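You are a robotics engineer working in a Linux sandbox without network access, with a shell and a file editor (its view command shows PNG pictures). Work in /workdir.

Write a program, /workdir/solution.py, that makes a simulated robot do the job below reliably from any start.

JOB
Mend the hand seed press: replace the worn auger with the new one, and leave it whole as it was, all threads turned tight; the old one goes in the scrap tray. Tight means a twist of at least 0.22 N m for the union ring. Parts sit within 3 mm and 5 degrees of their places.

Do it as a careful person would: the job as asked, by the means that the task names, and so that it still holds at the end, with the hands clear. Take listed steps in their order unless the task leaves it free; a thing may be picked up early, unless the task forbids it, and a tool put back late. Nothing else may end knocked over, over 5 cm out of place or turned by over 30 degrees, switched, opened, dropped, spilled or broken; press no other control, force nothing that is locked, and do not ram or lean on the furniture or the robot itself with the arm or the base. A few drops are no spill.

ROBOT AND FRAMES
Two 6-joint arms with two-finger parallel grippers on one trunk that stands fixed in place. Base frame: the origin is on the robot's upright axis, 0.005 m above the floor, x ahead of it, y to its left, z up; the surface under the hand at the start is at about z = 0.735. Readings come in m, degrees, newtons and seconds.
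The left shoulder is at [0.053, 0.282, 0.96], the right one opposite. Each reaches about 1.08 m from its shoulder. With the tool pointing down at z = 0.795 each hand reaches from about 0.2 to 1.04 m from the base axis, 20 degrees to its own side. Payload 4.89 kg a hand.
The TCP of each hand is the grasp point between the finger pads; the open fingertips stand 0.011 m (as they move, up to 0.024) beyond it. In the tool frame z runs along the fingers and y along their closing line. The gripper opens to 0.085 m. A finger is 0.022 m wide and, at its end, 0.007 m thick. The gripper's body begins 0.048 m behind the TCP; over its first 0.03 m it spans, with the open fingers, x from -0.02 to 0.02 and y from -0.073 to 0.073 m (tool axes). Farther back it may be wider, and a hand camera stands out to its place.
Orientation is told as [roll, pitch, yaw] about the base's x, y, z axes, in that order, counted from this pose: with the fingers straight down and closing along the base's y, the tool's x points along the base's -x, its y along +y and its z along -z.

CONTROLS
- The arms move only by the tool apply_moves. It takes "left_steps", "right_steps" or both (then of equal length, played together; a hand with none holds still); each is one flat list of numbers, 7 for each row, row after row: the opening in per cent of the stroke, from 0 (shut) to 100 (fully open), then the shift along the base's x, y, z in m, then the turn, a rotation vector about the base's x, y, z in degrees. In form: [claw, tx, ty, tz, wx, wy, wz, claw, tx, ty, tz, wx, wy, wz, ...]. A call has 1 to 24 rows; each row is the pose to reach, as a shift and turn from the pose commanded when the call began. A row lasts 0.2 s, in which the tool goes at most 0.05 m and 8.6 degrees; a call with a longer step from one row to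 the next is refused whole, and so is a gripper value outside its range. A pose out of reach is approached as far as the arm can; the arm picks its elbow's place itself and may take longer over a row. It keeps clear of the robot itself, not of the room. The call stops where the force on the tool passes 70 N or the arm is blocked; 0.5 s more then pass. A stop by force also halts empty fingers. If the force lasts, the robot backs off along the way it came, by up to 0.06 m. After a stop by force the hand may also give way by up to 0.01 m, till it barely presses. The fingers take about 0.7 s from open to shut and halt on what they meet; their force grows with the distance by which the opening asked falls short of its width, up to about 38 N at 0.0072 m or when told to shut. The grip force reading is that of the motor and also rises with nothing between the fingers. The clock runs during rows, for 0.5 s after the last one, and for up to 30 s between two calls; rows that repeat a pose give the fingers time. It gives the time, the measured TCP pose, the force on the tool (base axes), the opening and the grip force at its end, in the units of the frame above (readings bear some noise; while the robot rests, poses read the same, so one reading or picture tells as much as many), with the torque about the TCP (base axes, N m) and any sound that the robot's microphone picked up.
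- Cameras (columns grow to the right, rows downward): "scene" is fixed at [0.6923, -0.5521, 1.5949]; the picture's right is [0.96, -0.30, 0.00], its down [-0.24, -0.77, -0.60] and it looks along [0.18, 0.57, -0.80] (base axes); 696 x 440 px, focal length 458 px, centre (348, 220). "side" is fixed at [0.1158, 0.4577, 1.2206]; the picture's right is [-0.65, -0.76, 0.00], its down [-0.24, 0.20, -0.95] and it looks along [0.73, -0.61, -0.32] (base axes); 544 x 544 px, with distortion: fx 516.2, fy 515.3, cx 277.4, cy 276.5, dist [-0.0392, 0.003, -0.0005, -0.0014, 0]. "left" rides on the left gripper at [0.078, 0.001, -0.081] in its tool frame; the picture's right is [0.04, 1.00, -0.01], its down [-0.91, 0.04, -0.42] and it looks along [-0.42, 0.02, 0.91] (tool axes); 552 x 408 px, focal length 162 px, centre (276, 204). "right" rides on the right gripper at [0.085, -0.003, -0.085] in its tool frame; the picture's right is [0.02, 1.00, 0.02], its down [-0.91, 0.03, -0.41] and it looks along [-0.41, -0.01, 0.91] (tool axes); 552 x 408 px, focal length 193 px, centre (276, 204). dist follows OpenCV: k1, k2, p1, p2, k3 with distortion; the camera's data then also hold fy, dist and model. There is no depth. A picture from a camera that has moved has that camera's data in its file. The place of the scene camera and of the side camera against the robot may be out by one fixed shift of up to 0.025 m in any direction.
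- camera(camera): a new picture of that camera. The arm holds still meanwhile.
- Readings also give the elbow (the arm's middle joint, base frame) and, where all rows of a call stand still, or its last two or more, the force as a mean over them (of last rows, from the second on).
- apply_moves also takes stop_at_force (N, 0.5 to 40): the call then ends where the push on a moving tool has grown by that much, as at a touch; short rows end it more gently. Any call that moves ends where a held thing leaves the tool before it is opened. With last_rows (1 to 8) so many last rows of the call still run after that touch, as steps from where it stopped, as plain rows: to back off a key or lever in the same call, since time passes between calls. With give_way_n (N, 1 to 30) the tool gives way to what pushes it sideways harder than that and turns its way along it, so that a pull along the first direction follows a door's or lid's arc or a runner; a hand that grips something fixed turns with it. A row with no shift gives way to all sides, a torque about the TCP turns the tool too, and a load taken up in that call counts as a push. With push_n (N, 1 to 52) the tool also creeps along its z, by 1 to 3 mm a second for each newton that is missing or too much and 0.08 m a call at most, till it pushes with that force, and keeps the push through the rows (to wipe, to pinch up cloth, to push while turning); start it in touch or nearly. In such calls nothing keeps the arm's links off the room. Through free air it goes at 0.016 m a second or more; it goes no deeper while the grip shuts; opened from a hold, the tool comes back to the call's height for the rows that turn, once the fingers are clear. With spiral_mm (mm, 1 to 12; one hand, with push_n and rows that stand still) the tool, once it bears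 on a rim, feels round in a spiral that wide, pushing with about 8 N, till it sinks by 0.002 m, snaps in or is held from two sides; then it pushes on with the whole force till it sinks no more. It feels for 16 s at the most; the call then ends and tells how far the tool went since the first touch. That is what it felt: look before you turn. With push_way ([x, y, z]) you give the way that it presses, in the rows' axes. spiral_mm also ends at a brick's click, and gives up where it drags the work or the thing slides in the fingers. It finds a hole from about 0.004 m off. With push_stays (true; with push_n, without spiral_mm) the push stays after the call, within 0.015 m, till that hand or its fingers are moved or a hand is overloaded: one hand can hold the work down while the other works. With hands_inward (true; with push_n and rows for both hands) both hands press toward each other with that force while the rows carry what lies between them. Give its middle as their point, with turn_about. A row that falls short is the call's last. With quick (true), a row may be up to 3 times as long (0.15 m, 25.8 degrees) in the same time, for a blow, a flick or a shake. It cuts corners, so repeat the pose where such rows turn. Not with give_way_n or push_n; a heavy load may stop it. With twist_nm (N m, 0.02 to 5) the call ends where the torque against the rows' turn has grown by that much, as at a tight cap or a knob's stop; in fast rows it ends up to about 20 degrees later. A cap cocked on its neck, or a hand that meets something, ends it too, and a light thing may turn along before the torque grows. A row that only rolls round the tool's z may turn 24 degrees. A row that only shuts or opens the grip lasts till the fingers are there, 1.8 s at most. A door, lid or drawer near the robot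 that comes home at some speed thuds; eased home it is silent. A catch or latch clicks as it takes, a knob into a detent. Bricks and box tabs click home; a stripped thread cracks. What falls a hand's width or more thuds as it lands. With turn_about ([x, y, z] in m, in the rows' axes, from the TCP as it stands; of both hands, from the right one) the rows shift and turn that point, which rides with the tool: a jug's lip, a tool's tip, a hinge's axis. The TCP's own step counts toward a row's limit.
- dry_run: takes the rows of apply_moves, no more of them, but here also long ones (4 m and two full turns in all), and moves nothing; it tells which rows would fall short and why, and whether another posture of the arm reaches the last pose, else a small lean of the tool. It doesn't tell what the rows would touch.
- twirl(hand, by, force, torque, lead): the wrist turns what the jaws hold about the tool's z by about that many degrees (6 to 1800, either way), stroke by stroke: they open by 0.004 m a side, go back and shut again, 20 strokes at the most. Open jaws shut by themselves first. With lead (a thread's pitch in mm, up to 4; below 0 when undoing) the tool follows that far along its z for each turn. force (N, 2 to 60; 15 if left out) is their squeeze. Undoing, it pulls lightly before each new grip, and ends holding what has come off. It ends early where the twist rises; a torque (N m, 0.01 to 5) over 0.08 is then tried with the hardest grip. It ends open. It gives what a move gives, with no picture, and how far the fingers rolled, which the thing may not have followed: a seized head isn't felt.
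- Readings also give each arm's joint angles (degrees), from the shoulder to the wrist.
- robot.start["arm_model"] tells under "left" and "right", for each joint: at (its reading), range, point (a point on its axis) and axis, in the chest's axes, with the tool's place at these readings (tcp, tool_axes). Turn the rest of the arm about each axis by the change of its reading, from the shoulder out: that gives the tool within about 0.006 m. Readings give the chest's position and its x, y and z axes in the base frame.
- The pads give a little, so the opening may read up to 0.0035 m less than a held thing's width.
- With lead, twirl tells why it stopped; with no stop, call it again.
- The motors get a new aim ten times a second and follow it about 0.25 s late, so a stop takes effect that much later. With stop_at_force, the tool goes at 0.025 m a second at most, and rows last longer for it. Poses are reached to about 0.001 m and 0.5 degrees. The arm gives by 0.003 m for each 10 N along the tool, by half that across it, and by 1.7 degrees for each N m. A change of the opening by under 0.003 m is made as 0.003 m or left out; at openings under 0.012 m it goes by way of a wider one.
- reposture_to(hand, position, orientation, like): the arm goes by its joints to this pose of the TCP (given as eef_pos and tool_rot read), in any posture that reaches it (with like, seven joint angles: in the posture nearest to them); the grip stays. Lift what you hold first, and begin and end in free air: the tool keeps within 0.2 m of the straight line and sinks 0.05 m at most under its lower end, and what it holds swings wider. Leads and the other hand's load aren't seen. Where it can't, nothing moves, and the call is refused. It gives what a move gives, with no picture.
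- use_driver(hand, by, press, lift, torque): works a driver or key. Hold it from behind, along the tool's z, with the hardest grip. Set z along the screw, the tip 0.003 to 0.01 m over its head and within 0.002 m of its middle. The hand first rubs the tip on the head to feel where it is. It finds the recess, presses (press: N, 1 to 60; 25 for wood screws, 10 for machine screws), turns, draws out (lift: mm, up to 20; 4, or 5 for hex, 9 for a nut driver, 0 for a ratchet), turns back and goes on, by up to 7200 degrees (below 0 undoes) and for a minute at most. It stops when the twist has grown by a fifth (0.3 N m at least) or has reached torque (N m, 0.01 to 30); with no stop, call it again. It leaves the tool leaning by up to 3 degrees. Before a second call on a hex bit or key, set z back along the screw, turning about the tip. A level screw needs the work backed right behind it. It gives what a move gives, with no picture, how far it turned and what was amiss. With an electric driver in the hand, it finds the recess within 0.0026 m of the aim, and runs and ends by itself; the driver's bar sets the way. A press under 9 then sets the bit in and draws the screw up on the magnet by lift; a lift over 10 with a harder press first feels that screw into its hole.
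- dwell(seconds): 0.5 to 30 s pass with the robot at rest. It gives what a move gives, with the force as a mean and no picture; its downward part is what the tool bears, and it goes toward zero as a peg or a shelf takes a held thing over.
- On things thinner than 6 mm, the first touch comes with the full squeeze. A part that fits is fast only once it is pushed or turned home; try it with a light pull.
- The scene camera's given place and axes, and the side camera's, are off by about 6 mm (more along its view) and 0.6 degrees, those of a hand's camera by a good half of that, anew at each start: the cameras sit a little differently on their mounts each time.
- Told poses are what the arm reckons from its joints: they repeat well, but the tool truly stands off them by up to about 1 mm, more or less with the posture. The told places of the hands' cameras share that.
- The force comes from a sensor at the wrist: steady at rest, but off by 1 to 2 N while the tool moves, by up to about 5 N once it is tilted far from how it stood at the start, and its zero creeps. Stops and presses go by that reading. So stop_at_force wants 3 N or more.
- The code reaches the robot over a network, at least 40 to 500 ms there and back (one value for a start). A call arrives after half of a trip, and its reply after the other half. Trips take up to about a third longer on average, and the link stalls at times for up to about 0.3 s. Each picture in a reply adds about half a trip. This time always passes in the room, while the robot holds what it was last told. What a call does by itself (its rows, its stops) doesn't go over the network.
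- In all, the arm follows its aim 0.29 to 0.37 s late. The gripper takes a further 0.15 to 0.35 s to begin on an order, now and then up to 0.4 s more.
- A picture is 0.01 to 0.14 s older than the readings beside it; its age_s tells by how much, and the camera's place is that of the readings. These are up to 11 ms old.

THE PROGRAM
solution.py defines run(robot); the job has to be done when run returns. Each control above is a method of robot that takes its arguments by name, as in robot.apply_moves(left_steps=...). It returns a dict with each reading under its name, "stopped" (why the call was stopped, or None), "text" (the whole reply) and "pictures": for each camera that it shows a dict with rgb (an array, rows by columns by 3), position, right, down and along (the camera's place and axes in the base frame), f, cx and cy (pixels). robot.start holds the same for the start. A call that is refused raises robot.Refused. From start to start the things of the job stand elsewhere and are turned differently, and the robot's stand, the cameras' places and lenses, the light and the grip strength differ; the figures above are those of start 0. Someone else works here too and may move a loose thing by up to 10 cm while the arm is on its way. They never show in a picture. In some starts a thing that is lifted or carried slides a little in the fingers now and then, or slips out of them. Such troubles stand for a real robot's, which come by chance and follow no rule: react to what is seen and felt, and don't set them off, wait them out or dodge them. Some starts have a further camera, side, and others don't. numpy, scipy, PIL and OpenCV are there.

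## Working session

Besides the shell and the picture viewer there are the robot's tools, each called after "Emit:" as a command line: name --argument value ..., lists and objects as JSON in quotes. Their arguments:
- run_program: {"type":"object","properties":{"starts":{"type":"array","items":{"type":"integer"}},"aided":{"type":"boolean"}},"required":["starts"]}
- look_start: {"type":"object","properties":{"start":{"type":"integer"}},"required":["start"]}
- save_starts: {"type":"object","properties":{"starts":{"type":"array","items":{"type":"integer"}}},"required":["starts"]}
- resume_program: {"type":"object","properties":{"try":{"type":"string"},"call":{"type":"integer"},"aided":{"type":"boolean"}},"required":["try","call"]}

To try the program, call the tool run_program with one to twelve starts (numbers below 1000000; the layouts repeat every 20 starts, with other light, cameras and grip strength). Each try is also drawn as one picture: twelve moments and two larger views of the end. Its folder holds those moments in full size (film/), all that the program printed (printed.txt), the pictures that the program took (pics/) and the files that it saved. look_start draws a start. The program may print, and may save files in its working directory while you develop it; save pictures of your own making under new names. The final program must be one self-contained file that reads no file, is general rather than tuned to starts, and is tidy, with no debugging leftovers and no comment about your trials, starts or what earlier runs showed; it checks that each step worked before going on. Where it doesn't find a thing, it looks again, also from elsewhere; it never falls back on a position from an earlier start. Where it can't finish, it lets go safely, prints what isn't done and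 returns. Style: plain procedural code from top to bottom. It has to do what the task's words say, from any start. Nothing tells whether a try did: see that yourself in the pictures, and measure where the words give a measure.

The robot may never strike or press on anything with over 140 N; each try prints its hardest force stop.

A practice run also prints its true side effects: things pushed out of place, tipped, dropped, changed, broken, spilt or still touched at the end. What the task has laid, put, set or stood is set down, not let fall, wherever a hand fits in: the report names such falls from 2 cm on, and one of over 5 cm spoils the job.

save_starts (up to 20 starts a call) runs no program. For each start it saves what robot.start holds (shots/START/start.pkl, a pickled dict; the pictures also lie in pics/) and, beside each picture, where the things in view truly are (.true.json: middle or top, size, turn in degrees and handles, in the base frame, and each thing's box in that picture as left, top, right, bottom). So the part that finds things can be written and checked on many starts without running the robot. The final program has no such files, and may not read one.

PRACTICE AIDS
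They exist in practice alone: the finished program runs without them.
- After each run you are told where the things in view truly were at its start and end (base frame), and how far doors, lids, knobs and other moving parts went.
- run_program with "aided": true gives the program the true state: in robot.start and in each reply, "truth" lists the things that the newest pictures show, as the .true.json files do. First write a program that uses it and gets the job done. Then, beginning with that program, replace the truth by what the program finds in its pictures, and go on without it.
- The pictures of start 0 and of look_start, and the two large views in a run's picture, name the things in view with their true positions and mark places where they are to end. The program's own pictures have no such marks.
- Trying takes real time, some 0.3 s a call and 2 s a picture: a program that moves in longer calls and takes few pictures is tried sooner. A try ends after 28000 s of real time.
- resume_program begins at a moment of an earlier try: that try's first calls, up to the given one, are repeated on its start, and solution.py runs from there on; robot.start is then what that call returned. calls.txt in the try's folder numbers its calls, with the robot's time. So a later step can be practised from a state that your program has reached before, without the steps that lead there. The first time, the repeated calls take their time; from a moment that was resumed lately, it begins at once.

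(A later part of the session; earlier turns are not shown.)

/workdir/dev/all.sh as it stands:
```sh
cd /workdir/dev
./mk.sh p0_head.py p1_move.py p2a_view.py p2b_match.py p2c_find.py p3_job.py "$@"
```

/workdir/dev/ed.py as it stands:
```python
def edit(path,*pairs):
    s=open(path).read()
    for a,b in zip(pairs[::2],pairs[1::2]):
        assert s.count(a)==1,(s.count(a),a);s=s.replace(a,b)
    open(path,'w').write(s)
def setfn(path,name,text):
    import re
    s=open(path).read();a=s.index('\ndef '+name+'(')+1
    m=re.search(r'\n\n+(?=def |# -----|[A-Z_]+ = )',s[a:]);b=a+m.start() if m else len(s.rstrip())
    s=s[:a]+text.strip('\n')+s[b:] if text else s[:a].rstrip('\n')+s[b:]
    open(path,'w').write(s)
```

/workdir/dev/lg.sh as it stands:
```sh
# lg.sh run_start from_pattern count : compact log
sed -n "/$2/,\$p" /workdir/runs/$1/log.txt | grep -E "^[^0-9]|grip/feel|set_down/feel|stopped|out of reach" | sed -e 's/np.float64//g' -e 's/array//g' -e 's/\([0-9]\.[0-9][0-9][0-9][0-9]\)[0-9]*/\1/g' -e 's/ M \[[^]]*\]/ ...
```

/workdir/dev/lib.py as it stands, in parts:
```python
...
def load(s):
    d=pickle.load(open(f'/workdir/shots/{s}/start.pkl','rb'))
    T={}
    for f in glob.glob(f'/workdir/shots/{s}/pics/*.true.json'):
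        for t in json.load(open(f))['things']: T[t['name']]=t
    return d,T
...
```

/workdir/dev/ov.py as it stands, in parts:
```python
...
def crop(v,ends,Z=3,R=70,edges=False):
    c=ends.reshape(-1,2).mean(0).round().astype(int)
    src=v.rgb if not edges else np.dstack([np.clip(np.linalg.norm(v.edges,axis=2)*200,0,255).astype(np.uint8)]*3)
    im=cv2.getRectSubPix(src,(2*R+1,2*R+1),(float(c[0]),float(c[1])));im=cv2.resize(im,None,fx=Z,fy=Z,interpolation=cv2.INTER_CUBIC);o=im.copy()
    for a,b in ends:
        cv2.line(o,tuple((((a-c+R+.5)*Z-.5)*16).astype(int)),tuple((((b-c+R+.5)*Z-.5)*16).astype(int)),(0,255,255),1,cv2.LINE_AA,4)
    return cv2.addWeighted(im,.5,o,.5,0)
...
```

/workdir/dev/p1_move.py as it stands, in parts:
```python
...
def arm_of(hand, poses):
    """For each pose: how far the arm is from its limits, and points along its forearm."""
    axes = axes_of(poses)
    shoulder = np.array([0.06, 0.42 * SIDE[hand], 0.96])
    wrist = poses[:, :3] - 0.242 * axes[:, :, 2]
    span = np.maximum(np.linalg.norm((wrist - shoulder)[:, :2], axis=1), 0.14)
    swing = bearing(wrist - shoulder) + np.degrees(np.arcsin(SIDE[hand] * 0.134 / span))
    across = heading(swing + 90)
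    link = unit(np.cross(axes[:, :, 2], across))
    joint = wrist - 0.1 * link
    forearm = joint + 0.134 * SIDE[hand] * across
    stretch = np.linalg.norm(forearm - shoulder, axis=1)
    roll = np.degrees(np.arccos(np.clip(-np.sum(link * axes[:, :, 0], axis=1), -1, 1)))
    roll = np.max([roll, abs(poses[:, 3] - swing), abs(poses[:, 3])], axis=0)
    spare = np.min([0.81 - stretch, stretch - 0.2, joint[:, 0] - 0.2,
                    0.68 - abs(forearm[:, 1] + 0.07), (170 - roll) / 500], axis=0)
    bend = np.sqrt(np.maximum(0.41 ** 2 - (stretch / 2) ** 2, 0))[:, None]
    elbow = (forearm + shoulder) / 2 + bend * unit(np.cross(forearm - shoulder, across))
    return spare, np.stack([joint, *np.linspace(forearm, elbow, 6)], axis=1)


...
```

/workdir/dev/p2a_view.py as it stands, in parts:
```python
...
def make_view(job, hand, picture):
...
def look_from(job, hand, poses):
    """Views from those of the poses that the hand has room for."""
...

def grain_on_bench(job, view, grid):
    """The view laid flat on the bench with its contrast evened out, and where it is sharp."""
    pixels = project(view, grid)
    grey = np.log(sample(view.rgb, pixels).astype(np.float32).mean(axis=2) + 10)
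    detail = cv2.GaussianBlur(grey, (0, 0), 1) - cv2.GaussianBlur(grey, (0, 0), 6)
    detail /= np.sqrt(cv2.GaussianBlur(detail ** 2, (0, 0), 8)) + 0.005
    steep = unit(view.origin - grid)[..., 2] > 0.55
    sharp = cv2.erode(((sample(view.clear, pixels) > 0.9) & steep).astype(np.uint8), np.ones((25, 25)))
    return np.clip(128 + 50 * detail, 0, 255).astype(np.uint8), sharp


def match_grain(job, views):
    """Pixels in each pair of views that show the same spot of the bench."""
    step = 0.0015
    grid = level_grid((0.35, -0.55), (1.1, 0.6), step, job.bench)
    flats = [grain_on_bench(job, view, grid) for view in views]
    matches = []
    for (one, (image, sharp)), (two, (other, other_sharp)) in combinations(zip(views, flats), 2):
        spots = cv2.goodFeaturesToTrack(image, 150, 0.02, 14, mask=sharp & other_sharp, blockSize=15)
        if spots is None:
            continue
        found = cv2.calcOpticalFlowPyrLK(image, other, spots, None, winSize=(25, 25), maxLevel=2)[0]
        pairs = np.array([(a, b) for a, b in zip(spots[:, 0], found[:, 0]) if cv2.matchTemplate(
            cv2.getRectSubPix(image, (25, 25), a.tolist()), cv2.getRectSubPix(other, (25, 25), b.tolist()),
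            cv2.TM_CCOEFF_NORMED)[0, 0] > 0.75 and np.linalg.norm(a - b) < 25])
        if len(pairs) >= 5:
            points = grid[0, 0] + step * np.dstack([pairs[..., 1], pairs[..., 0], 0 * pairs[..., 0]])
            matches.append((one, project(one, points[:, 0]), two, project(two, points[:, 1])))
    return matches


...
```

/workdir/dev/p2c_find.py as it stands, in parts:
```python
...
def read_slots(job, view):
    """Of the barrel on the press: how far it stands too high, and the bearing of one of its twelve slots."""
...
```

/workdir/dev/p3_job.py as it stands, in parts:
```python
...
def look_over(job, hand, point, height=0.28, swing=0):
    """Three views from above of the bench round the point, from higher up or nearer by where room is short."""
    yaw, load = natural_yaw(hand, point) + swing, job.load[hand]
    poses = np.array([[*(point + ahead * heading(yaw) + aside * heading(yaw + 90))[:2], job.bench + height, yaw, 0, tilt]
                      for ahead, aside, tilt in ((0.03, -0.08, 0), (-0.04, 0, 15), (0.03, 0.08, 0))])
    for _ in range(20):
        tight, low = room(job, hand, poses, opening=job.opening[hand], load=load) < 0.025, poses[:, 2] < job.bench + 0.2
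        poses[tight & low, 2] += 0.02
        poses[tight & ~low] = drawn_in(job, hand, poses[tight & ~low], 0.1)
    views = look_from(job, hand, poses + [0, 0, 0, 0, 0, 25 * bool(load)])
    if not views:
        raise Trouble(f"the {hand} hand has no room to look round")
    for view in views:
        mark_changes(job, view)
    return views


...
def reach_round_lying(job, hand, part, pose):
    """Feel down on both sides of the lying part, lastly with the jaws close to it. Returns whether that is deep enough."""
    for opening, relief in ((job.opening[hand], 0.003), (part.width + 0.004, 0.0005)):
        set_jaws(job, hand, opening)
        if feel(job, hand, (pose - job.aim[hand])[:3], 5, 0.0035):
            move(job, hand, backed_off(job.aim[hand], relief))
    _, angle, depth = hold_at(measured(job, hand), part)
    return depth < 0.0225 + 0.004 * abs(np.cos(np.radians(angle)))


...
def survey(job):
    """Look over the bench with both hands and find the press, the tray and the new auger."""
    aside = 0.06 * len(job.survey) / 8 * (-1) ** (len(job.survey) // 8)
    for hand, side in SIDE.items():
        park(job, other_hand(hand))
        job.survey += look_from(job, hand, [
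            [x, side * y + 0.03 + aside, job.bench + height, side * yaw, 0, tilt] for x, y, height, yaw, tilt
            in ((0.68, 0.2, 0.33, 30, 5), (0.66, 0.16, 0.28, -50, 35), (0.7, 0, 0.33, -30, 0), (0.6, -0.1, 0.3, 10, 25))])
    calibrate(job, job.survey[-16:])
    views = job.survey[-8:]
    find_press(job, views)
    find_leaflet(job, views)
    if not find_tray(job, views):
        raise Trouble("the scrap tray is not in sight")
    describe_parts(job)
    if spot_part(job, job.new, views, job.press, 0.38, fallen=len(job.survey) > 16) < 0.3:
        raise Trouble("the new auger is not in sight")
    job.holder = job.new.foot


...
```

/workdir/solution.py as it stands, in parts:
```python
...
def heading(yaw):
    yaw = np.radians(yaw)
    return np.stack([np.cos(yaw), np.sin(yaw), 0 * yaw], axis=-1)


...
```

```bash
cd /workdir/dev && mkdir -p bak029 && cp p*.py bak029/ && python - <<'E'
from ed import *
edit('p1_move.py',
"""    spare = np.min([0.81 - stretch, stretch - 0.2, joint[:, 0] - 0.2,
                    0.68 - abs(forearm[:, 1] + 0.07), (170 - roll) / 500], axis=0)
""",
"""    fold = abs(np.sum(axes[:, :, 2] * across, axis=1))  # toward 1 the wrist would flip over
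    spare = np.min([0.81 - stretch, stretch - 0.2, joint[:, 0] - 0.2, 0.86 - fold,
                    0.68 - abs(forearm[:, 1] + 0.07), (170 - roll) / 500], axis=0)
""")
E
sh all.sh; cd /workdir; python - <<'E'
import numpy as np, solution as S
P=np.array([[0.7605,0.056,0.8823,-45.3,0,65.2],[0.7605,0.056,0.8823,-44,0,63],[0.7605,0.056,0.8823,-14,0,63],[0.7605,0.056,0.8823,-60,0,55],[0.7605,0.056,0.8823,-60,0,51]])
print(S.arm_of('right',P)[0])
E
sed -n 300,318p dev/p3_job.py
```

```text
1522 ../solution.py
[-0.04466222 -0.0255176   0.1620062   0.03001084  0.03266593]


def swing_round_ring(job, hand, yaw):
    """Swing the open jaws to the yaw. Returns what the wrist's torque sensor reads there unloaded."""
    set_jaws(job, hand, RING_WIDTH * job.scale + 0.018)
    resync(job, hand)
    yaws = np.linspace(job.aim[hand][3], yaw, 2 + int(abs(yaw - job.aim[hand][3]) / 7.5))
    play(job, hand, [ring_pose(job, hand, at, job.undone) for at in [*yaws[1:], yaw]])
    resync(job, hand)
    move(job, hand, ring_pose(job, hand, yaw, job.undone))
    return job.reading[hand + "_wrist_torque"][2]


def grip_ring(job, hand):
    """Shut the jaws on the ring. Where it draws the hand aside, the press's axis is put right."""
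    set_jaws(job, hand, 0)
    if abs(gap_of(job, hand) - RING_WIDTH * job.scale) > 0.006:
        raise Trouble("the union ring is not between the fingers")
    across = heading(job.aim[hand][3] + 90)
```

```bash
cd /workdir && awk 'length>120{print FILENAME": "FNR": "length}' dev/p*.py; python -m pyflakes solution.py 2>&1 | head; python - <<'E'
import ast,re
s=open('/workdir/solution.py').read();t=ast.parse(s)
names=[n.name for n in t.body if isinstance(n,(ast.FunctionDef,ast.ClassDef))]
for n in t.body:
    if isinstance(n,ast.Assign):
        for x in ast.walk(n.targets[0]):
            if isinstance(x,ast.Name): names.append(x.id)
for n in names:
    if len(re.findall(r'\b'+n+r'\b',s))<2: print('unused',n)
# unused locals / args
for f in ast.walk(t):
    if isinstance(f,ast.FunctionDef):
        st={x.id for x in ast.walk(f) if isinstance(x,ast.Name) and isinstance(x.ctx,ast.Store)}|{a.arg for a in f.args.args}
        ld={x.id for x in ast.walk(f) if isinstance(x,ast.Name) and isinstance(x.ctx,ast.Load)}
        u=st-ld-{'_'}
        if u: print(f.name,u)
print(len(names))
E
grep -n "#" solution.py | grep -v "# -----" | cut -c1-170
```

```text
dev/p3_job.py: 55: 121
dev/p3_job.py: 125: 123
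dev/p3_job.py: 384: 122
python3.13: No module named pyflakes
grain_on_bench {'job'}
148
21:# Proportions of the press at scale 1; heights are counted from the bench.
26:SEAT_SLACK = 0.0022  # how much too high a part may seem to sit
27:RING_TWIST = 0.4  # N m, safely over the 0.22 N m that count as tight
161:# Balls (x, y, z, radius) that cover the hand behind its fingers, in the tool frame.
182:    fold = abs(np.sum(axes[:, :, 2] * across, axis=1))  # toward 1 the wrist would flip over
598:ANY_POSE = [1, 1, 1, 15, 15, 15]  # best_match's freedom for a rod's middle and axis
629:    job.axis = dict.fromkeys(SIDE, job.press)  # as each hand finds it: the arms differ a little
787:    # Clutter passes for a lying or leaning rod sooner than for a standing one.
911:        swings = job.slots + np.arange(-180, 180, 30)  # with the pads square on two slots it doesn't roll
1343:        return  # it is out of the press, and easier to get at once both hands are free
1383:        # The tang has six degrees of play to either side: run it to one end and back to the middle.
1438:        # Short runs keep the drift of the torque sensor well under the stop.
```

```bash
cd /workdir/dev && python - <<'E'
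from ed import *
edit('p2a_view.py','def grain_on_bench(job, view, grid):','def grain_on_bench(view, grid):','grain_on_bench(job, view, grid) for','grain_on_bench(view, grid) for')
edit('p3_job.py',
"""    poses = np.array([[*(point + ahead * heading(yaw) + aside * heading(yaw + 90))[:2], job.bench + height, yaw, 0, tilt]
""",
"""    above = np.append(point[:2], job.bench + height)
    poses = np.array([[*(above + ahead * heading(yaw) + aside * heading(yaw + 90)), yaw, 0, tilt]
""",
'''"""Feel down on both sides of the lying part, lastly with the jaws close to it. Returns whether that is deep enough."""''',
'''"""Feel down on both sides of the lying part, lastly close to it. Returns whether the pads are low enough."""''',
"""        job.survey += look_from(job, hand, [
            [x, side * y + 0.03 + aside, job.bench + height, side * yaw, 0, tilt] for x, y, height, yaw, tilt
            in ((0.68, 0.2, 0.33, 30, 5), (0.66, 0.16, 0.28, -50, 35), (0.7, 0, 0.33, -30, 0), (0.6, -0.1, 0.3, 10, 25))])
""",
"""        job.survey += look_from(job, hand, [[x, side * y + 0.03 + aside, job.bench + height, side * yaw, 0, tilt]
                                            for x, y, height, yaw, tilt in stations])
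""",
"""    aside = 0.06 * len(job.survey) / 8 * (-1) ** (len(job.survey) // 8)
""",
"""    stations = (0.68, 0.2, 0.33, 30, 5), (0.66, 0.16, 0.28, -50, 35), (0.7, 0, 0.33, -30, 0), (0.6, -0.1, 0.3, 10, 25)
    aside = 0.06 * len(job.survey) / 8 * (-1) ** (len(job.survey) // 8)  # each further look is from elsewhere
""")
E
sh all.sh; cd ..; awk 'length>120{print FNR": "length}' solution.py; grep -n "pickle\|open(\|DEV\|truth" solution.py; md5sum solution.py; cp solution.py dev/clean_030.py
```

```text
1523 ../solution.py
8a4528114d7c0899c85ccd3dcc678178  solution.py
```

Emit:
run_program --starts '[122,123,124,125,126,127,128,129,130,131]'

```text
start 122: the program ran to its end; ended at 640 s after 271 calls; force stops 0; side effects: none; picture: runs/030_start122/film.png
truly, at the start (base frame, m): new auger middle [0.666, 0.093, 0.814], turned 7.0 degrees; press barrel middle [0.77, -0.031, 0.862], turned -90.0 degrees; union ring middle [0.77, -0.031, 0.808], turned -90.0 degrees; scrap top [0.732, -0.277, 0.738], turned -72.0 degrees; auger holder middle [0.662, 0.131, 0.758], turned -85.0 degrees
truly, at the end (base frame, m): new auger middle [0.77, -0.031, 0.82], turned 0.0 degrees; press barrel middle [0.77, -0.03, 0.862], turned -91.0 degrees; union ring middle [0.77, -0.031, 0.808], turned -30.0 degrees; worn auger middle [0.746, -0.277, 0.749], turned 175.0 degrees; scrap top [0.732, -0.277, 0.738], turned -72.0 degrees; auger holder middle [0.662, 0.131, 0.758], turned -85.0 degrees
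The press is mended.

start 123: the program ran to its end; ended at 680 s after 272 calls; force stops 0; side effects: none; picture: runs/030_start123/film.png
truly, at the start (base frame, m): new auger middle [0.829, 0.149, 0.827], turned 118.0 degrees; press barrel middle [0.744, -0.066, 0.876], turned -94.0 degrees; union ring middle [0.744, -0.066, 0.821], turned -94.0 degrees; scrap top [0.71, -0.315, 0.749], turned -102.0 degrees
truly, at the end (base frame, m): new auger middle [0.744, -0.066, 0.833], turned 87.0 degrees; press barrel middle [0.745, -0.066, 0.876], turned -94.0 degrees; union ring middle [0.744, -0.066, 0.821], turned -64.0 degrees; worn auger middle [0.702, -0.31, 0.761], turned -12.0 degrees; scrap top [0.71, -0.315, 0.749], turned -102.0 degrees; scrap tray middle [0.71, -0.315, 0.763], turned -102.0 degrees
The press is mended.

start 124: the program ran to its end; ended at 648 s after 282 calls; force stops 0; side effects: none; picture: runs/030_start124/film.png
truly, at the start (base frame, m): new auger middle [0.732, 0.18, 0.814], turned 171.0 degrees; press barrel middle [0.755, 0.045, 0.861], turned -89.0 degrees; union ring middle [0.755, 0.045, 0.808], turned -89.0 degrees; scrap top [0.659, -0.179, 0.74], turned -124.0 degrees; scrap tray middle [0.659, -0.179, 0.753], turned -124.0 degrees; auger holder middle [0.71, 0.211, 0.76], turned -54.0 degrees
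truly, at the end (base frame, m): new auger middle [0.755, 0.045, 0.82], turned -178.0 degrees; press barrel middle [0.755, 0.045, 0.861], turned -91.0 degrees; union ring middle [0.755, 0.045, 0.808], turned 0.0 degrees; worn auger middle [0.66, -0.179, 0.751], turned -34.0 degrees; scrap top [0.659, -0.179, 0.74], turned -124.0 degrees; auger holder middle [0.71, 0.21, 0.76], turned -55.0 degrees
The press is mended.

start 125: the program ran to its end; ended at 601 s after 284 calls; force stops 0; side effects: none; picture: runs/030_start125/film.png
truly, at the start (base frame, m): new auger middle [0.733, 0.172, 0.826], turned 38.0 degrees; press barrel middle [0.75, -0.039, 0.875], turned -94.0 degrees; union ring middle [0.75, -0.039, 0.821], turned -94.0 degrees; scrap top [0.66, -0.269, 0.751], turned -146.0 degrees; scrap tray middle [0.66, -0.269, 0.764], turned -146.0 degrees; auger holder middle [0.753, 0.178, 0.771], turned -117.0 degrees
truly, at the end (base frame, m): new auger middle [0.749, -0.039, 0.833], turned -4.0 degrees; press barrel middle [0.749, -0.039, 0.875], turned -96.0 degrees; union ring middle [0.75, -0.039, 0.821], turned -55.0 degrees; worn auger middle [0.661, -0.269, 0.762], turned 112.0 degrees; scrap top [0.661, -0.269, 0.751], turned -146.0 degrees; scrap tray middle [0.661, -0.269, 0.764], turned -146.0 degrees
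The press is mended.

start 126: the program ran to its end; ended at 743 s after 320 calls; force stops 0; side effects: none; picture: runs/030_start126/film.png
truly, at the start (base frame, m): new auger middle [0.926, 0.003, 0.812], turned 112.0 degrees; press barrel middle [0.793, -0.056, 0.856], turned -95.0 degrees; union ring middle [0.793, -0.056, 0.807], turned -95.0 degrees; scrap top [0.787, -0.275, 0.745], turned -87.0 degrees
truly, at the end (base frame, m): new auger middle [0.793, -0.056, 0.818], turned 175.0 degrees; press barrel middle [0.794, -0.056, 0.856], turned -94.0 degrees; union ring middle [0.793, -0.056, 0.807], turned -139.0 degrees; worn auger middle [0.793, -0.275, 0.755], turned 3.0 degrees; scrap top [0.787, -0.275, 0.745], turned -87.0 degrees
Trouble: the new auger's tang has not dropped into its socket
The press is mended.

start 127: the program ran to its end; ended at 657 s after 322 calls; force stops 0; side effects: none; picture: runs/030_start127/film.png
truly, at the start (base frame, m): new auger middle [0.718, 0.144, 0.819], turned 138.0 degrees; press barrel middle [0.83, 0.112, 0.865], turned -85.0 degrees; union ring middle [0.83, 0.112, 0.814], turned -85.0 degrees; scrap top [0.751, -0.108, 0.748], turned -113.0 degrees; auger holder middle [0.722, 0.181, 0.766], turned -96.0 degrees; scrap tray middle [0.751, -0.108, 0.763], turned -113.0 degrees
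truly, at the end (base frame, m): new auger middle [0.83, 0.112, 0.825], turned 95.0 degrees; press barrel middle [0.83, 0.112, 0.865], turned -88.0 degrees; union ring middle [0.83, 0.112, 0.814], turned 165.0 degrees; worn auger middle [0.743, -0.104, 0.759], turned 157.0 degrees; scrap top [0.751, -0.108, 0.748], turned -113.0 degrees; auger holder middle [0.722, 0.181, 0.766], turned -96.0 degrees
The press is mended.

start 128: the program ran to its end; ended at 671 s after 290 calls; force stops 0; side effects: none; picture: runs/030_start128/film.png
truly, at the start (base frame, m): new auger middle [0.791, 0.159, 0.819], turned -87.0 degrees; press barrel middle [0.786, 0.027, 0.863], turned -83.0 degrees; union ring middle [0.786, 0.027, 0.814], turned -83.0 degrees; scrap top [0.825, -0.177, 0.75], turned -125.0 degrees; scrap tray middle [0.825, -0.177, 0.764], turned -125.0 degrees
truly, at the end (base frame, m): new auger middle [0.786, 0.027, 0.825], turned -83.0 degrees; press barrel middle [0.787, 0.027, 0.863], turned -83.0 degrees; union ring middle [0.786, 0.027, 0.814], turned -28.0 degrees; worn auger middle [0.829, -0.176, 0.761], turned -11.0 degrees; scrap top [0.825, -0.177, 0.75], turned -125.0 degrees
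The press is mended.

start 129: the program ran to its end; ended at 687 s after 304 calls; force stops 0; side effects: none; picture: runs/030_start129/film.png
truly, at the start (base frame, m): new auger middle [0.852, 0.184, 0.827], turned 174.0 degrees; press barrel middle [0.802, -0.008, 0.875], turned -97.0 degrees; union ring middle [0.802, -0.008, 0.821], turned -97.0 degrees; scrap top [0.716, -0.23, 0.751], turned -85.0 degrees; scrap tray middle [0.716, -0.23, 0.765], turned -85.0 degrees
truly, at the end (base frame, m): new auger middle [0.802, -0.008, 0.833], turned 173.0 degrees; press barrel middle [0.802, -0.008, 0.875], turned -97.0 degrees; union ring middle [0.802, -0.008, 0.821], turned -75.0 degrees; worn auger middle [0.711, -0.23, 0.762], turned 5.0 degrees; scrap top [0.716, -0.23, 0.751], turned -85.0 degrees
The press is mended.

start 130: the program ran to its end; ended at 657 s after 271 calls; force stops 0; side effects: none; picture: runs/030_start130/film.png
truly, at the start (base frame, m): new auger middle [0.801, 0.142, 0.822], turned -33.0 degrees; press barrel middle [0.805, -0.044, 0.87], turned -95.0 degrees; union ring middle [0.805, -0.044, 0.817], turned -95.0 degrees; scrap top [0.755, -0.256, 0.748], turned -79.0 degrees; scrap tray middle [0.755, -0.256, 0.763], turned -79.0 degrees; auger holder middle [0.827, 0.169, 0.767], turned -134.0 degrees
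truly, at the end (base frame, m): new auger middle [0.805, -0.044, 0.828], turned -91.0 degrees; press barrel middle [0.804, -0.044, 0.87], turned -98.0 degrees; union ring middle [0.805, -0.044, 0.817], turned -9.0 degrees; worn auger middle [0.75, -0.258, 0.759], turned 11.0 degrees; scrap top [0.755, -0.256, 0.748], turned -79.0 degrees
The press is mended.

start 131: the program ran to its end; ended at 673 s after 316 calls; force stops 0; side effects: none; picture: runs/030_start131/film.png
truly, at the start (base frame, m): new auger middle [0.814, 0.251, 0.829], turned 173.0 degrees; press barrel middle [0.8, 0.102, 0.877], turned -90.0 degrees; union ring middle [0.8, 0.102, 0.823], turned -90.0 degrees; scrap top [0.845, -0.088, 0.753], turned -76.0 degrees; auger holder middle [0.813, 0.29, 0.773], turned -90.0 degrees
truly, at the end (base frame, m): new auger middle [0.8, 0.102, 0.835], turned 180.0 degrees; press barrel middle [0.8, 0.103, 0.877], turned -90.0 degrees; union ring middle [0.8, 0.102, 0.823], turned -81.0 degrees; worn auger middle [0.849, -0.086, 0.764], turned 25.0 degrees; scrap top [0.845, -0.088, 0.753], turned -76.0 degrees; auger holder middle [0.813, 0.29, 0.773], turned -90.0 degrees
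The press is mended.
```

View /workdir/runs/030_start126/film.png

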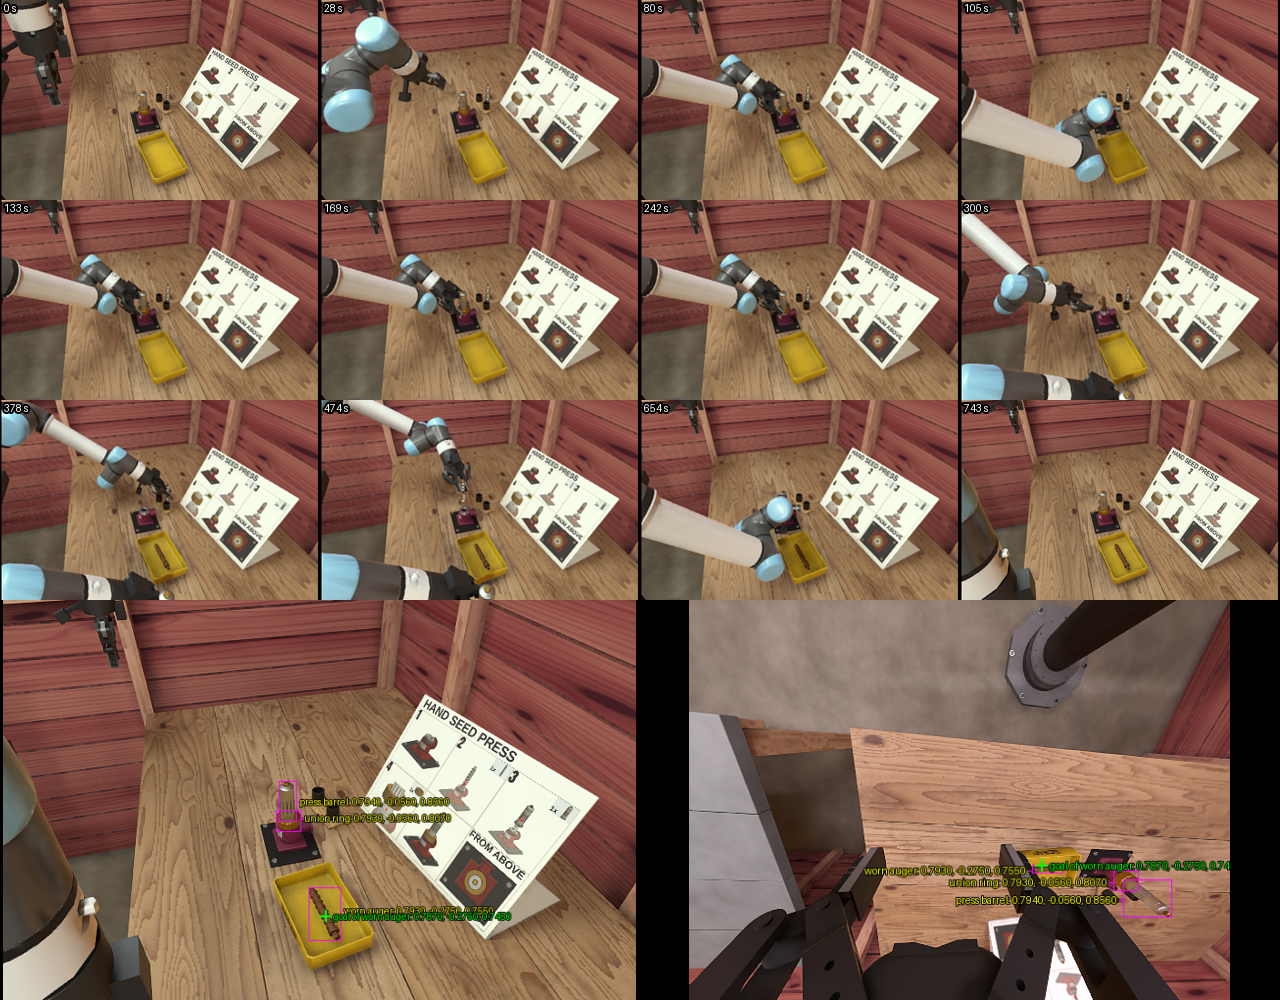

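Emit:
run_program --starts '[132,133,134,135,136,137,138,139,140,141]'

```text
start 132: the program ran to its end; ended at 596 s after 270 calls; force stops 0; side effects: none; picture: runs/031_start132/film.png
truly, at the start (base frame, m): new auger middle [0.795, 0.296, 0.816], turned -75.0 degrees; press barrel middle [0.813, 0.125, 0.863], turned -86.0 degrees; union ring middle [0.813, 0.125, 0.81], turned -86.0 degrees; scrap top [0.715, -0.129, 0.742], turned -80.0 degrees; scrap tray middle [0.715, -0.129, 0.755], turned -80.0 degrees; auger holder middle [0.792, 0.334, 0.761], turned -85.0 degrees
truly, at the end (base frame, m): new auger middle [0.813, 0.124, 0.822], turned -86.0 degrees; press barrel middle [0.813, 0.125, 0.863], turned -87.0 degrees; union ring middle [0.813, 0.125, 0.81], turned -46.0 degrees; worn auger middle [0.715, -0.13, 0.753], turned 9.0 degrees; scrap top [0.715, -0.129, 0.742], turned -80.0 degrees; auger holder middle [0.792, 0.334, 0.761], turned -85.0 degrees
The press is mended.

start 133: the program ran to its end; ended at 717 s after 295 calls; force stops 0; side effects: none; picture: runs/031_start133/film.png
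truly, at the start (base frame, m): new auger middle [0.76, 0.174, 0.82], turned 29.0 degrees; press barrel middle [0.705, -0.002, 0.866], turned -95.0 degrees; union ring middle [0.705, -0.002, 0.814], turned -95.0 degrees; scrap top [0.619, -0.191, 0.746], turned -89.0 degrees; auger holder middle [0.748, 0.21, 0.766], turned -72.0 degrees; scrap tray middle [0.619, -0.191, 0.759], turned -89.0 degrees
truly, at the end (base frame, m): new auger middle [0.704, -0.002, 0.826], turned -5.0 degrees; press barrel middle [0.705, -0.002, 0.866], turned -96.0 degrees; union ring middle [0.705, -0.002, 0.814], turned -5.0 degrees; worn auger middle [0.618, -0.191, 0.757], turned 1.0 degrees; scrap top [0.619, -0.191, 0.746], turned -89.0 degrees; auger holder middle [0.748, 0.21, 0.766], turned -72.0 degrees
The press is mended.

start 134: the program ran to its end; ended at 796 s after 324 calls; force stops 0; side effects: none; picture: runs/031_start134/film.png
truly, at the start (base frame, m): new auger middle [0.763, 0.336, 0.808], turned 3.0 degrees; press barrel middle [0.804, 0.154, 0.852], turned -87.0 degrees; union ring middle [0.804, 0.154, 0.803], turned -87.0 degrees; scrap top [0.883, -0.08, 0.74], turned -127.0 degrees; auger holder middle [0.751, 0.369, 0.757], turned -70.0 degrees
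truly, at the end (base frame, m): new auger middle [0.804, 0.153, 0.814], turned 3.0 degrees; press barrel middle [0.804, 0.153, 0.852], turned -84.0 degrees; union ring middle [0.804, 0.154, 0.803], turned -1.0 degrees; worn auger middle [0.882, -0.076, 0.75], turned 119.0 degrees; scrap top [0.883, -0.08, 0.74], turned -127.0 degrees; auger holder middle [0.751, 0.369, 0.757], turned -70.0 degrees
The press is mended.

start 135: the program ran to its end; ended at 647 s after 292 calls; force stops 0; side effects: none; picture: runs/031_start135/film.png
truly, at the start (base frame, m): new auger middle [0.767, 0.364, 0.804], turned 47.0 degrees; press barrel middle [0.659, 0.175, 0.848], turned -83.0 degrees; union ring middle [0.659, 0.175, 0.799], turned -83.0 degrees; scrap top [0.573, -0.001, 0.736], turned -79.0 degrees; auger holder middle [0.735, 0.38, 0.754], turned -26.0 degrees; scrap tray middle [0.573, -0.001, 0.749], turned -79.0 degrees
truly, at the end (base frame, m): new auger middle [0.658, 0.175, 0.81], turned 7.0 degrees; press barrel middle [0.659, 0.175, 0.848], turned -84.0 degrees; union ring middle [0.659, 0.175, 0.799], turned -72.0 degrees; worn auger middle [0.579, 0.0, 0.746], turned -169.0 degrees; scrap top [0.573, -0.001, 0.736], turned -79.0 degrees; auger holder middle [0.735, 0.38, 0.754], turned -26.0 degrees
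The press is mended.

start 136: the program ran to its end; ended at 627 s after 273 calls; force stops 0; side effects: none; picture: runs/031_start136/film.png
truly, at the start (base frame, m): new auger middle [0.954, 0.105, 0.822], turned 148.0 degrees; press barrel middle [0.832, 0.027, 0.872], turned -90.0 degrees; union ring middle [0.832, 0.027, 0.816], turned -90.0 degrees; scrap top [0.772, -0.216, 0.744], turned -53.0 degrees; scrap tray middle [0.772, -0.216, 0.758], turned -53.0 degrees
truly, at the end (base frame, m): new auger middle [0.832, 0.027, 0.829], turned 89.0 degrees; press barrel middle [0.832, 0.027, 0.872], turned -120.0 degrees; union ring middle [0.832, 0.027, 0.816], turned -83.0 degrees; worn auger middle [0.769, -0.215, 0.756], turned 36.0 degrees; scrap top [0.772, -0.216, 0.744], turned -53.0 degrees
The press is mended.

start 137: the program ran to its end; ended at 585 s after 262 calls; force stops 0; side effects: none; picture: runs/031_start137/film.png
truly, at the start (base frame, m): new auger middle [0.718, 0.139, 0.817], turned 158.0 degrees; press barrel middle [0.689, -0.034, 0.867], turned -88.0 degrees; union ring middle [0.689, -0.034, 0.81], turned -88.0 degrees; scrap top [0.647, -0.32, 0.738], turned -84.0 degrees; auger holder middle [0.713, 0.18, 0.758], turned -83.0 degrees; scrap tray middle [0.647, -0.32, 0.752], turned -84.0 degrees
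truly, at the end (base frame, m): new auger middle [0.688, -0.034, 0.823], turned 92.0 degrees; press barrel middle [0.689, -0.034, 0.867], turned -87.0 degrees; union ring middle [0.689, -0.034, 0.81], turned -19.0 degrees; worn auger middle [0.648, -0.328, 0.75], turned 5.0 degrees; scrap top [0.647, -0.32, 0.738], turned -84.0 degrees; scrap tray middle [0.647, -0.32, 0.752], turned -84.0 degrees; auger holder middle [0.713, 0.18, 0.758], turned -83.0 degrees
The press is mended.

start 138: the program ran to its end; ended at 637 s after 274 calls; force stops 0; side effects: none; picture: runs/031_start138/film.png
truly, at the start (base frame, m): new auger middle [0.81, 0.336, 0.819], turned -99.0 degrees; press barrel middle [0.832, 0.14, 0.868], turned -89.0 degrees; union ring middle [0.832, 0.14, 0.814], turned -89.0 degrees; scrap top [0.721, -0.11, 0.744], turned -123.0 degrees; auger holder middle [0.81, 0.355, 0.764], turned -44.0 degrees; scrap tray middle [0.721, -0.11, 0.757], turned -123.0 degrees
truly, at the end (base frame, m): new auger middle [0.832, 0.14, 0.826], turned -89.0 degrees; press barrel middle [0.832, 0.14, 0.868], turned -89.0 degrees; union ring middle [0.832, 0.14, 0.814], turned -35.0 degrees; worn auger middle [0.725, -0.112, 0.755], turned -32.0 degrees; scrap top [0.721, -0.11, 0.744], turned -123.0 degrees; auger holder middle [0.81, 0.355, 0.764], turned -44.0 degrees
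The press is mended.

start 139: the program ran to its end; ended at 713 s after 297 calls; force stops 0; side effects: none; picture: runs/031_start139/film.png
truly, at the start (base frame, m): new auger middle [0.609, 0.115, 0.825], turned 39.0 degrees; press barrel middle [0.726, -0.008, 0.875], turned -91.0 degrees; union ring middle [0.726, -0.008, 0.819], turned -91.0 degrees; scrap top [0.62, -0.22, 0.745], turned -71.0 degrees; scrap tray middle [0.62, -0.22, 0.758], turned -71.0 degrees; auger holder middle [0.596, 0.154, 0.766], turned -72.0 degrees
truly, at the end (base frame, m): new auger middle [0.727, -0.008, 0.831], turned -1.0 degrees; press barrel middle [0.727, -0.009, 0.875], turned -91.0 degrees; union ring middle [0.726, -0.008, 0.819], turned 7.0 degrees; worn auger middle [0.626, -0.218, 0.757], turned 30.0 degrees; scrap top [0.62, -0.22, 0.745], turned -71.0 degrees; auger holder middle [0.596, 0.154, 0.766], turned -72.0 degrees
The press is mended.

start 140: the program ran to its end; ended at 571 s after 266 calls; force stops 0; side effects: none; picture: runs/031_start140/film.png
truly, at the start (base frame, m): new auger middle [0.795, 0.256, 0.818], turned -170.0 degrees; press barrel middle [0.774, 0.044, 0.869], turned -89.0 degrees; union ring middle [0.774, 0.044, 0.812], turned -89.0 degrees; scrap top [0.703, -0.181, 0.739], turned -119.0 degrees; auger holder middle [0.77, 0.288, 0.76], turned -53.0 degrees
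truly, at the end (base frame, m): new auger middle [0.774, 0.045, 0.825], turned -177.0 degrees; press barrel middle [0.775, 0.045, 0.869], turned -89.0 degrees; union ring middle [0.774, 0.044, 0.812], turned 4.0 degrees; worn auger middle [0.704, -0.181, 0.751], turned -29.0 degrees; scrap top [0.703, -0.182, 0.739], turned -119.0 degrees; auger holder middle [0.77, 0.288, 0.76], turned -52.0 degrees
The press is mended.

start 141: the program ran to its end; ended at 767 s after 326 calls; force stops 0; side effects: none; picture: runs/031_start141/film.png
truly, at the start (base frame, m): new auger middle [0.792, 0.14, 0.82], turned -179.0 degrees; press barrel middle [0.669, 0.072, 0.867], turned -88.0 degrees; union ring middle [0.669, 0.072, 0.814], turned -88.0 degrees; scrap top [0.665, -0.125, 0.746], turned -63.0 degrees; scrap tray middle [0.665, -0.125, 0.76], turned -63.0 degrees; auger holder middle [0.782, 0.176, 0.765], turned -75.0 degrees
truly, at the end (base frame, m): new auger middle [0.669, 0.072, 0.826], turned -177.0 degrees; press barrel middle [0.67, 0.072, 0.867], turned -90.0 degrees; union ring middle [0.669, 0.072, 0.814], turned -60.0 degrees; worn auger middle [0.67, -0.121, 0.757], turned 27.0 degrees; scrap top [0.665, -0.125, 0.746], turned -63.0 degrees
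The press is mended.
```

```bash
cd /workdir && sh dev/all.sh d_log.py d_err.py
```

```text
1603 ../solution.py
```

Emit:
run_program --starts '[136,126]' --aided true

```text
start 136: the program ran to its end; ended at 628 s after 272 calls; force stops 0; side effects: none; picture: runs/032_start136/film.png
truly, at the start (base frame, m): new auger middle [0.954, 0.105, 0.822], turned 148.0 degrees; press barrel middle [0.832, 0.027, 0.872], turned -90.0 degrees; union ring middle [0.832, 0.027, 0.816], turned -90.0 degrees; scrap top [0.772, -0.216, 0.744], turned -53.0 degrees; scrap tray middle [0.772, -0.216, 0.758], turned -53.0 degrees
truly, at the end (base frame, m): new auger middle [0.832, 0.027, 0.829], turned 90.0 degrees; press barrel middle [0.831, 0.027, 0.872], turned -90.0 degrees; union ring middle [0.832, 0.027, 0.816], turned -46.0 degrees; worn auger middle [0.771, -0.217, 0.756], turned 37.0 degrees; scrap top [0.772, -0.216, 0.744], turned -53.0 degrees
   INHAND CHANGED 266.9 press barrel [1.9 0.  4.2] tilt 1 yaw -105.0 tool [ 0.731  -0.56    0.9801 -
   INHAND CHANGED 400.7 press barrel [7.  0.4 8. ] tilt 0 yaw -90.0 tool [ 0.8295  0.0262  0.8825 14
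The press is mended.

start 126: the program ran to its end; ended at 614 s after 264 calls; force stops 0; side effects: none; picture: runs/032_start126/film.png
truly, at the start (base frame, m): new auger middle [0.926, 0.003, 0.812], turned 112.0 degrees; press barrel middle [0.793, -0.056, 0.856], turned -95.0 degrees; union ring middle [0.793, -0.056, 0.807], turned -95.0 degrees; scrap top [0.787, -0.275, 0.745], turned -87.0 degrees
truly, at the end (base frame, m): new auger middle [0.794, -0.056, 0.818], turned 85.0 degrees; press barrel middle [0.793, -0.055, 0.856], turned -94.0 degrees; union ring middle [0.793, -0.056, 0.807], turned 8.0 degrees; worn auger middle [0.786, -0.276, 0.756], turned 3.0 degrees; scrap top [0.787, -0.275, 0.745], turned -87.0 degrees
The press is mended.
```

```bash
cd /workdir && grep -n "read_slots\|plan_grip\|INHAND\|check_hold\|lower_onto\|square_barrel" runs/032_start136/log.txt | sed -e 's/np.float64//g' | cut -c1-210; ls runs/031_start136; sed -n 1,3p runs/031_start136/calls.txt | cut -c1-300
```

```text
27:# read_slots [] 0.1 14.4 -0.6 0.0
95:# plan_grip [] right (array([ 0.0525, 50.    ,  0.004 ]), (14.443525870716348), (0.06868139508665964))
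103:# plan_grip [] right (array([ 0.0525, 50.    ,  0.004 ]), (14.443525870716348), (0.06868139508665964))
112:   INHAND first 246.4 press barrel [-1.8  1.   1.8] tilt 0 yaw -90.0 tool [ 0.8298  0.0254  0.9618 14.5767  0.0641 50.1   ] gap 0.0336
115:# check_hold [0.52] barrel hold [-0.3 -0.   0.4] err [ 0.4 -0.9 -0. ] 0
118:# plan_grip [] left (array([ 0.0819, 55.    ,  0.011 ]), (-19.900000000000006), (0.05712093005777309))
124:   INHAND CHANGED 266.9 press barrel [1.9 0.  4.2] tilt 1 yaw -105.0 tool [ 0.731  -0.56    0.9801 -0.0362 -0.4499 50.0021] gap 0.0336
127:# plan_grip [] left (array([ 0.0819, 55.    ,  0.011 ]), (-19.900000000000006), (0.05712093005777309))
136:   INHAND first 284.2 worn auger [ 9.4 -0.9 18.1] tilt 0 yaw -90.0 tool [  0.8246   0.03     0.9362 -19.8626  -0.1164  54.4002] gap 0.0232
139:# check_hold [0.45] worn auger hold [ 0.  -0.2 -0.1] err [-0.4  0.2 -0.5] 0
145:# check_hold [0.46] worn auger hold [ 0.  -0.2 -0.1] err [-0.7 -0.6  0.9] 90
152:# plan_grip [] left (array([ 0.0849, 50.    ,  0.006 ]), (-9.900000000000006), (0.05712093005777309))
161:# plan_grip [] left (array([ 0.0849, 50.    ,  0.006 ]), (-9.900000000000006), (0.05712093005777309))
170:   INHAND first 345.4 new auger [ 9.7 -0.4 15.3] tilt 0 yaw 147.0 tool [ 0.9496  0.1055  0.9292 -9.7694 -0.6387 50.3043] gap 0.0232
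173:# check_hold [0.42] new auger hold [-0.2  0.3  0.2] err [-0.9  0.8 -0.7] 0
179:# check_hold [0.37] new auger hold [-0.2  0.3  0.2] err [-0.8 -0.2 -1.2] 0
180:151 356.6 l fit_new_auger/lower_onto_press [0.8297, 0.0317, 0.9356] [0.0, -50.5, -73.1] F [2.2, 2.4, -1.6] M [-0.06, 0.29, -0.31] g 0.0232 25.9
181:152 362.3 l fit_new_auger/lower_onto_press/feel [0.8304, 0.0319, 0.8653] [-0.1, -50.5, -73.0] F [2.2, 2.0, -1.6] M [-0.03, 0.28, -0.29] g 0.0232 26.2
182:153 365.0 l fit_new_auger/lower_onto_press/feel [0.8307, 0.0314, 0.8459] [0.2, -50.5, -73.2] F [2.4, 2.7, -0.6] M [-0.1, 0.22, -0.27] g 0.0228 26.3 stopped in row 10 (left hand): TOUCH t
183:# lower_onto_press [] True -1.0
196:# check_hold [0.54] barrel hold [ 3.6 -0.   0.4] err [2.5 0.  0.7] 1
197:165 389.8 r refit_barrel/lower_onto_press [0.83, 0.026, 0.9883] [-0.3, -49.9, 14.6] F [0.7, 0.3, -6.7] M [0.01, -0.06, -0.02] g 0.0336 26.0
198:166 395.4 r refit_barrel/lower_onto_press/feel [0.83, 0.0262, 0.9173] [-0.4, -49.9, 14.6] F [1.0, 0.3, -6.3] M [0.02, 0.01, -0.01] g 0.0336 25.7
199:167 399.0 r refit_barrel/lower_onto_press/feel [0.8294, 0.0269, 0.8825] [-0.1, -49.9, 14.6] F [1.7, -0.3, -6.3] M [0.04, -0.11, -0.02] g 0.0336 25.8 stopped in row 14 (right hand): TOUCH 
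200:# lower_onto_press [] True 6.4
201:168 400.7 r refit_barrel/square_barrel/set_jaws [0.8295, 0.0262, 0.8825] [-0.1, -49.9, 14.6] F [0.6, 0.5, -1.9] M [0.03, -0.16, -0.08] g 0.0652 0.0
202:   INHAND CHANGED 400.7 press barrel [7.  0.4 8. ] tilt 0 yaw -90.0 tool [ 0.8295  0.0262  0.8825 14.5235 -0.0644 49.9   ] gap 0.0652
203:169 400.7 PIC 32 square_barrel right
204:# read_slots [] 0.3 -13.1 1.9 0.0
304:# read_slots [] 0.0 -14.5 0.5 0.0
calls.txt
film
film.png
pics
printed.txt
solution.py
1 3.0 s apply_moves
2 5.3 s apply_moves
3 5.5 s camera
```

```bash
cd /workdir && python - <<'E'
import json,glob,numpy as np
for f in sorted(glob.glob('runs/031_start136/pics/*right*.json')):
    d=json.load(open(f))
    r=np.array(d['right']);print(f.split('/')[-1],np.round(d['position'],3),round(np.degrees(np.arctan2(r[1],r[0]))-90,1))
E
sed -n 160,185p runs/031_start136/calls.txt | tr '\n' ';'
```

```text
000_right.json [ 0.518 -0.266  1.179] 1.1
015_right.json [ 0.6   -0.13   1.138] -28.6
018_right.json [ 0.59  -0.221  1.033] 50.4
020_right.json [ 0.631 -0.016  1.145] 31.1
023_right.json [0.492 0.143 1.073] -9.2
026_right.json [ 0.663 -0.047  0.863] 21.9
116_right.json [0.659 0.101 0.918] -24.7
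119_right.json [ 0.729 -0.13   0.918] 55.5
121_right.json [ 0.652 -0.027  0.919] 15.2
125_right.json [ 0.72  -0.009  0.86 ] 15.2
131_right.json [ 0.72  -0.009  1.03 ] 15.2
199_right.json [0.714 0.015 1.022] 3.2
201_right.json [ 0.719 -0.01   1.002] 15.6
207_right.json [ 0.72  -0.01   0.869] 15.6
212_right.json [ 0.72  -0.01   0.869] 15.5
216_right.json [ 0.665 -0.046  0.868] 22.1
311_right.json [ 0.665 -0.046  0.863] 21.9
313_right.json [ 0.726 -0.306  0.931] 6.5
315_right.json [ 0.631 -0.233  0.906] 6.3
317_right.json [ 0.712 -0.146  0.931] 6.4
160 379.2 s apply_moves;161 385.1 s apply_moves;162 386.4 s apply_moves;163 386.6 s camera;164 388.4 s apply_moves;165 388.7 s camera;166 391.0 s apply_moves;167 396.7 s apply_moves;168 400.2 s apply_moves;169 401.9 s apply_moves;170 402.2 s camera;171 403.8 s apply_moves;172 406.3 s apply_moves;173 407.8 s apply_moves;174 409.7 s apply_moves;175 410.0 s camera;176 411.5 s apply_moves;177 413.8 s apply_moves;178 415.5 s apply_moves;179 415.8 s camera;180 420.4 s apply_moves;181 422.1 s apply_moves;182 424.8 s apply_moves;183 426.1 s apply_moves;184 428.5 s apply_moves;185 430.8 s apply_moves;
```

```bash
cd /workdir && ls runs/032_start136/*.pkl | sed -n '9p;10,16p;30,36p' | tr '\n' ' '; cat > dev/t29.py <<'E'
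import json,glob,pickle,sys,numpy as np
from PIL import Image
from types import SimpleNamespace
sys.path.insert(0,'/workdir/dev')
import clean_030 as S
pic,meta=pickle.load(open(glob.glob('/workdir/runs/032_start136/x032*')[0],'rb'))
job=SimpleNamespace(**meta['job']);job.reading=meta
ims=[]
for n in ('026','121','125','207','212','216','311'):
    d=json.load(open(f'/workdir/runs/031_start136/pics/{n}_right.json'))
    d['rgb']=np.array(Image.open(f'/workdir/runs/031_start136/pics/{n}_right.png').convert('RGB'))
    v=S.make_view(job,'right',d)
    print(n,np.round(S.read_slots(job,v),4))
E
OMP_NUM_THREADS=1 python dev/t29.py
```

```text
runs/032_start136/x009_go_to_ring_right.pkl runs/032_start136/x010_look_round_right.pkl runs/032_start136/x011_look_round_right.pkl runs/032_start136/x012_look_round_right.pkl runs/032_start136/x013_grip_right.pkl runs/032_start136/x014_take_right.pkl runs/032_start136/x015_look_round_left.pkl runs/032_start136/x016_look_round_left.pkl runs/032_start136/x030_hover_over_press_right.pkl runs/032_start136/x031_hover_over_press_right.pkl runs/032_start136/x032_square_barrel_right.pkl runs/032_start136/x033_go_to_ring_right.pkl runs/032_start136/x034_tighten_ring_right.pkl runs/032_start136/x035_look_over_right.pkl runs/032_start136/x036_look_over_right.pkl 026 [  0.     -14.8293]
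121 [ 3.00000e-04 -1.23318e+01]
125 [ 1.00000e-04 -1.18762e+01]
207 [ 4.00000e-04 -1.11113e+01]
212 [ 3.0000e-04 -1.3527e+01]
216 [2.00000e-04 1.29726e+01]
311 [ 0.     12.9034]
```

```bash
cd /workdir && for f in runs/027_*/log.txt runs/01[5-8]_*/log.txt; do echo -n "$(basename $(dirname $f)):$(grep '# read_slots' $f | tail -1 | awk '{print $NF}') "; done; echo; grep -h "INHAND CHANGED.*barrel" runs/027_*/log.txt | cut -c1-150 | grep -v "gap 0.06" | head -30
```

```text
027_start110:-1.0 027_start111:0.0 027_start112:-1.0 027_start113:0.0 027_start114:-3.0 027_start115:0.0 027_start116:1.0 027_start117:-1.0 027_start118:0.0 027_start119:0.0 027_start120:0.0 027_start121:0.0 015_start1: 015_start5: 016_start0: 016_start10: 016_start12: 016_start14: 016_start21: 016_start24: 016_start25: 016_start3: 016_start30: 016_start31: 016_start6: 016_start8: 017_start14:0.0 017_start8:0.0 018_start18:0.0 018_start2:0.0 018_start4:0.0 018_start5:-1.0 018_start6:-1.0 018_start8:0.0 
```

```bash
cd /workdir && python - <<'E'
from PIL import Image
ims=[Image.open(f'runs/031_start136/pics/{n}_right.png').convert('RGB').crop((176,0,376,300)).resize((400,600),Image.LANCZOS) for n in ('125','131','201','207')]
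o=Image.new('RGB',(1600,600))
for i,m in enumerate(ims): o.paste(m,(400*i,0))
o.save('dev/c136.png')
E
```

```text
(no output)
```

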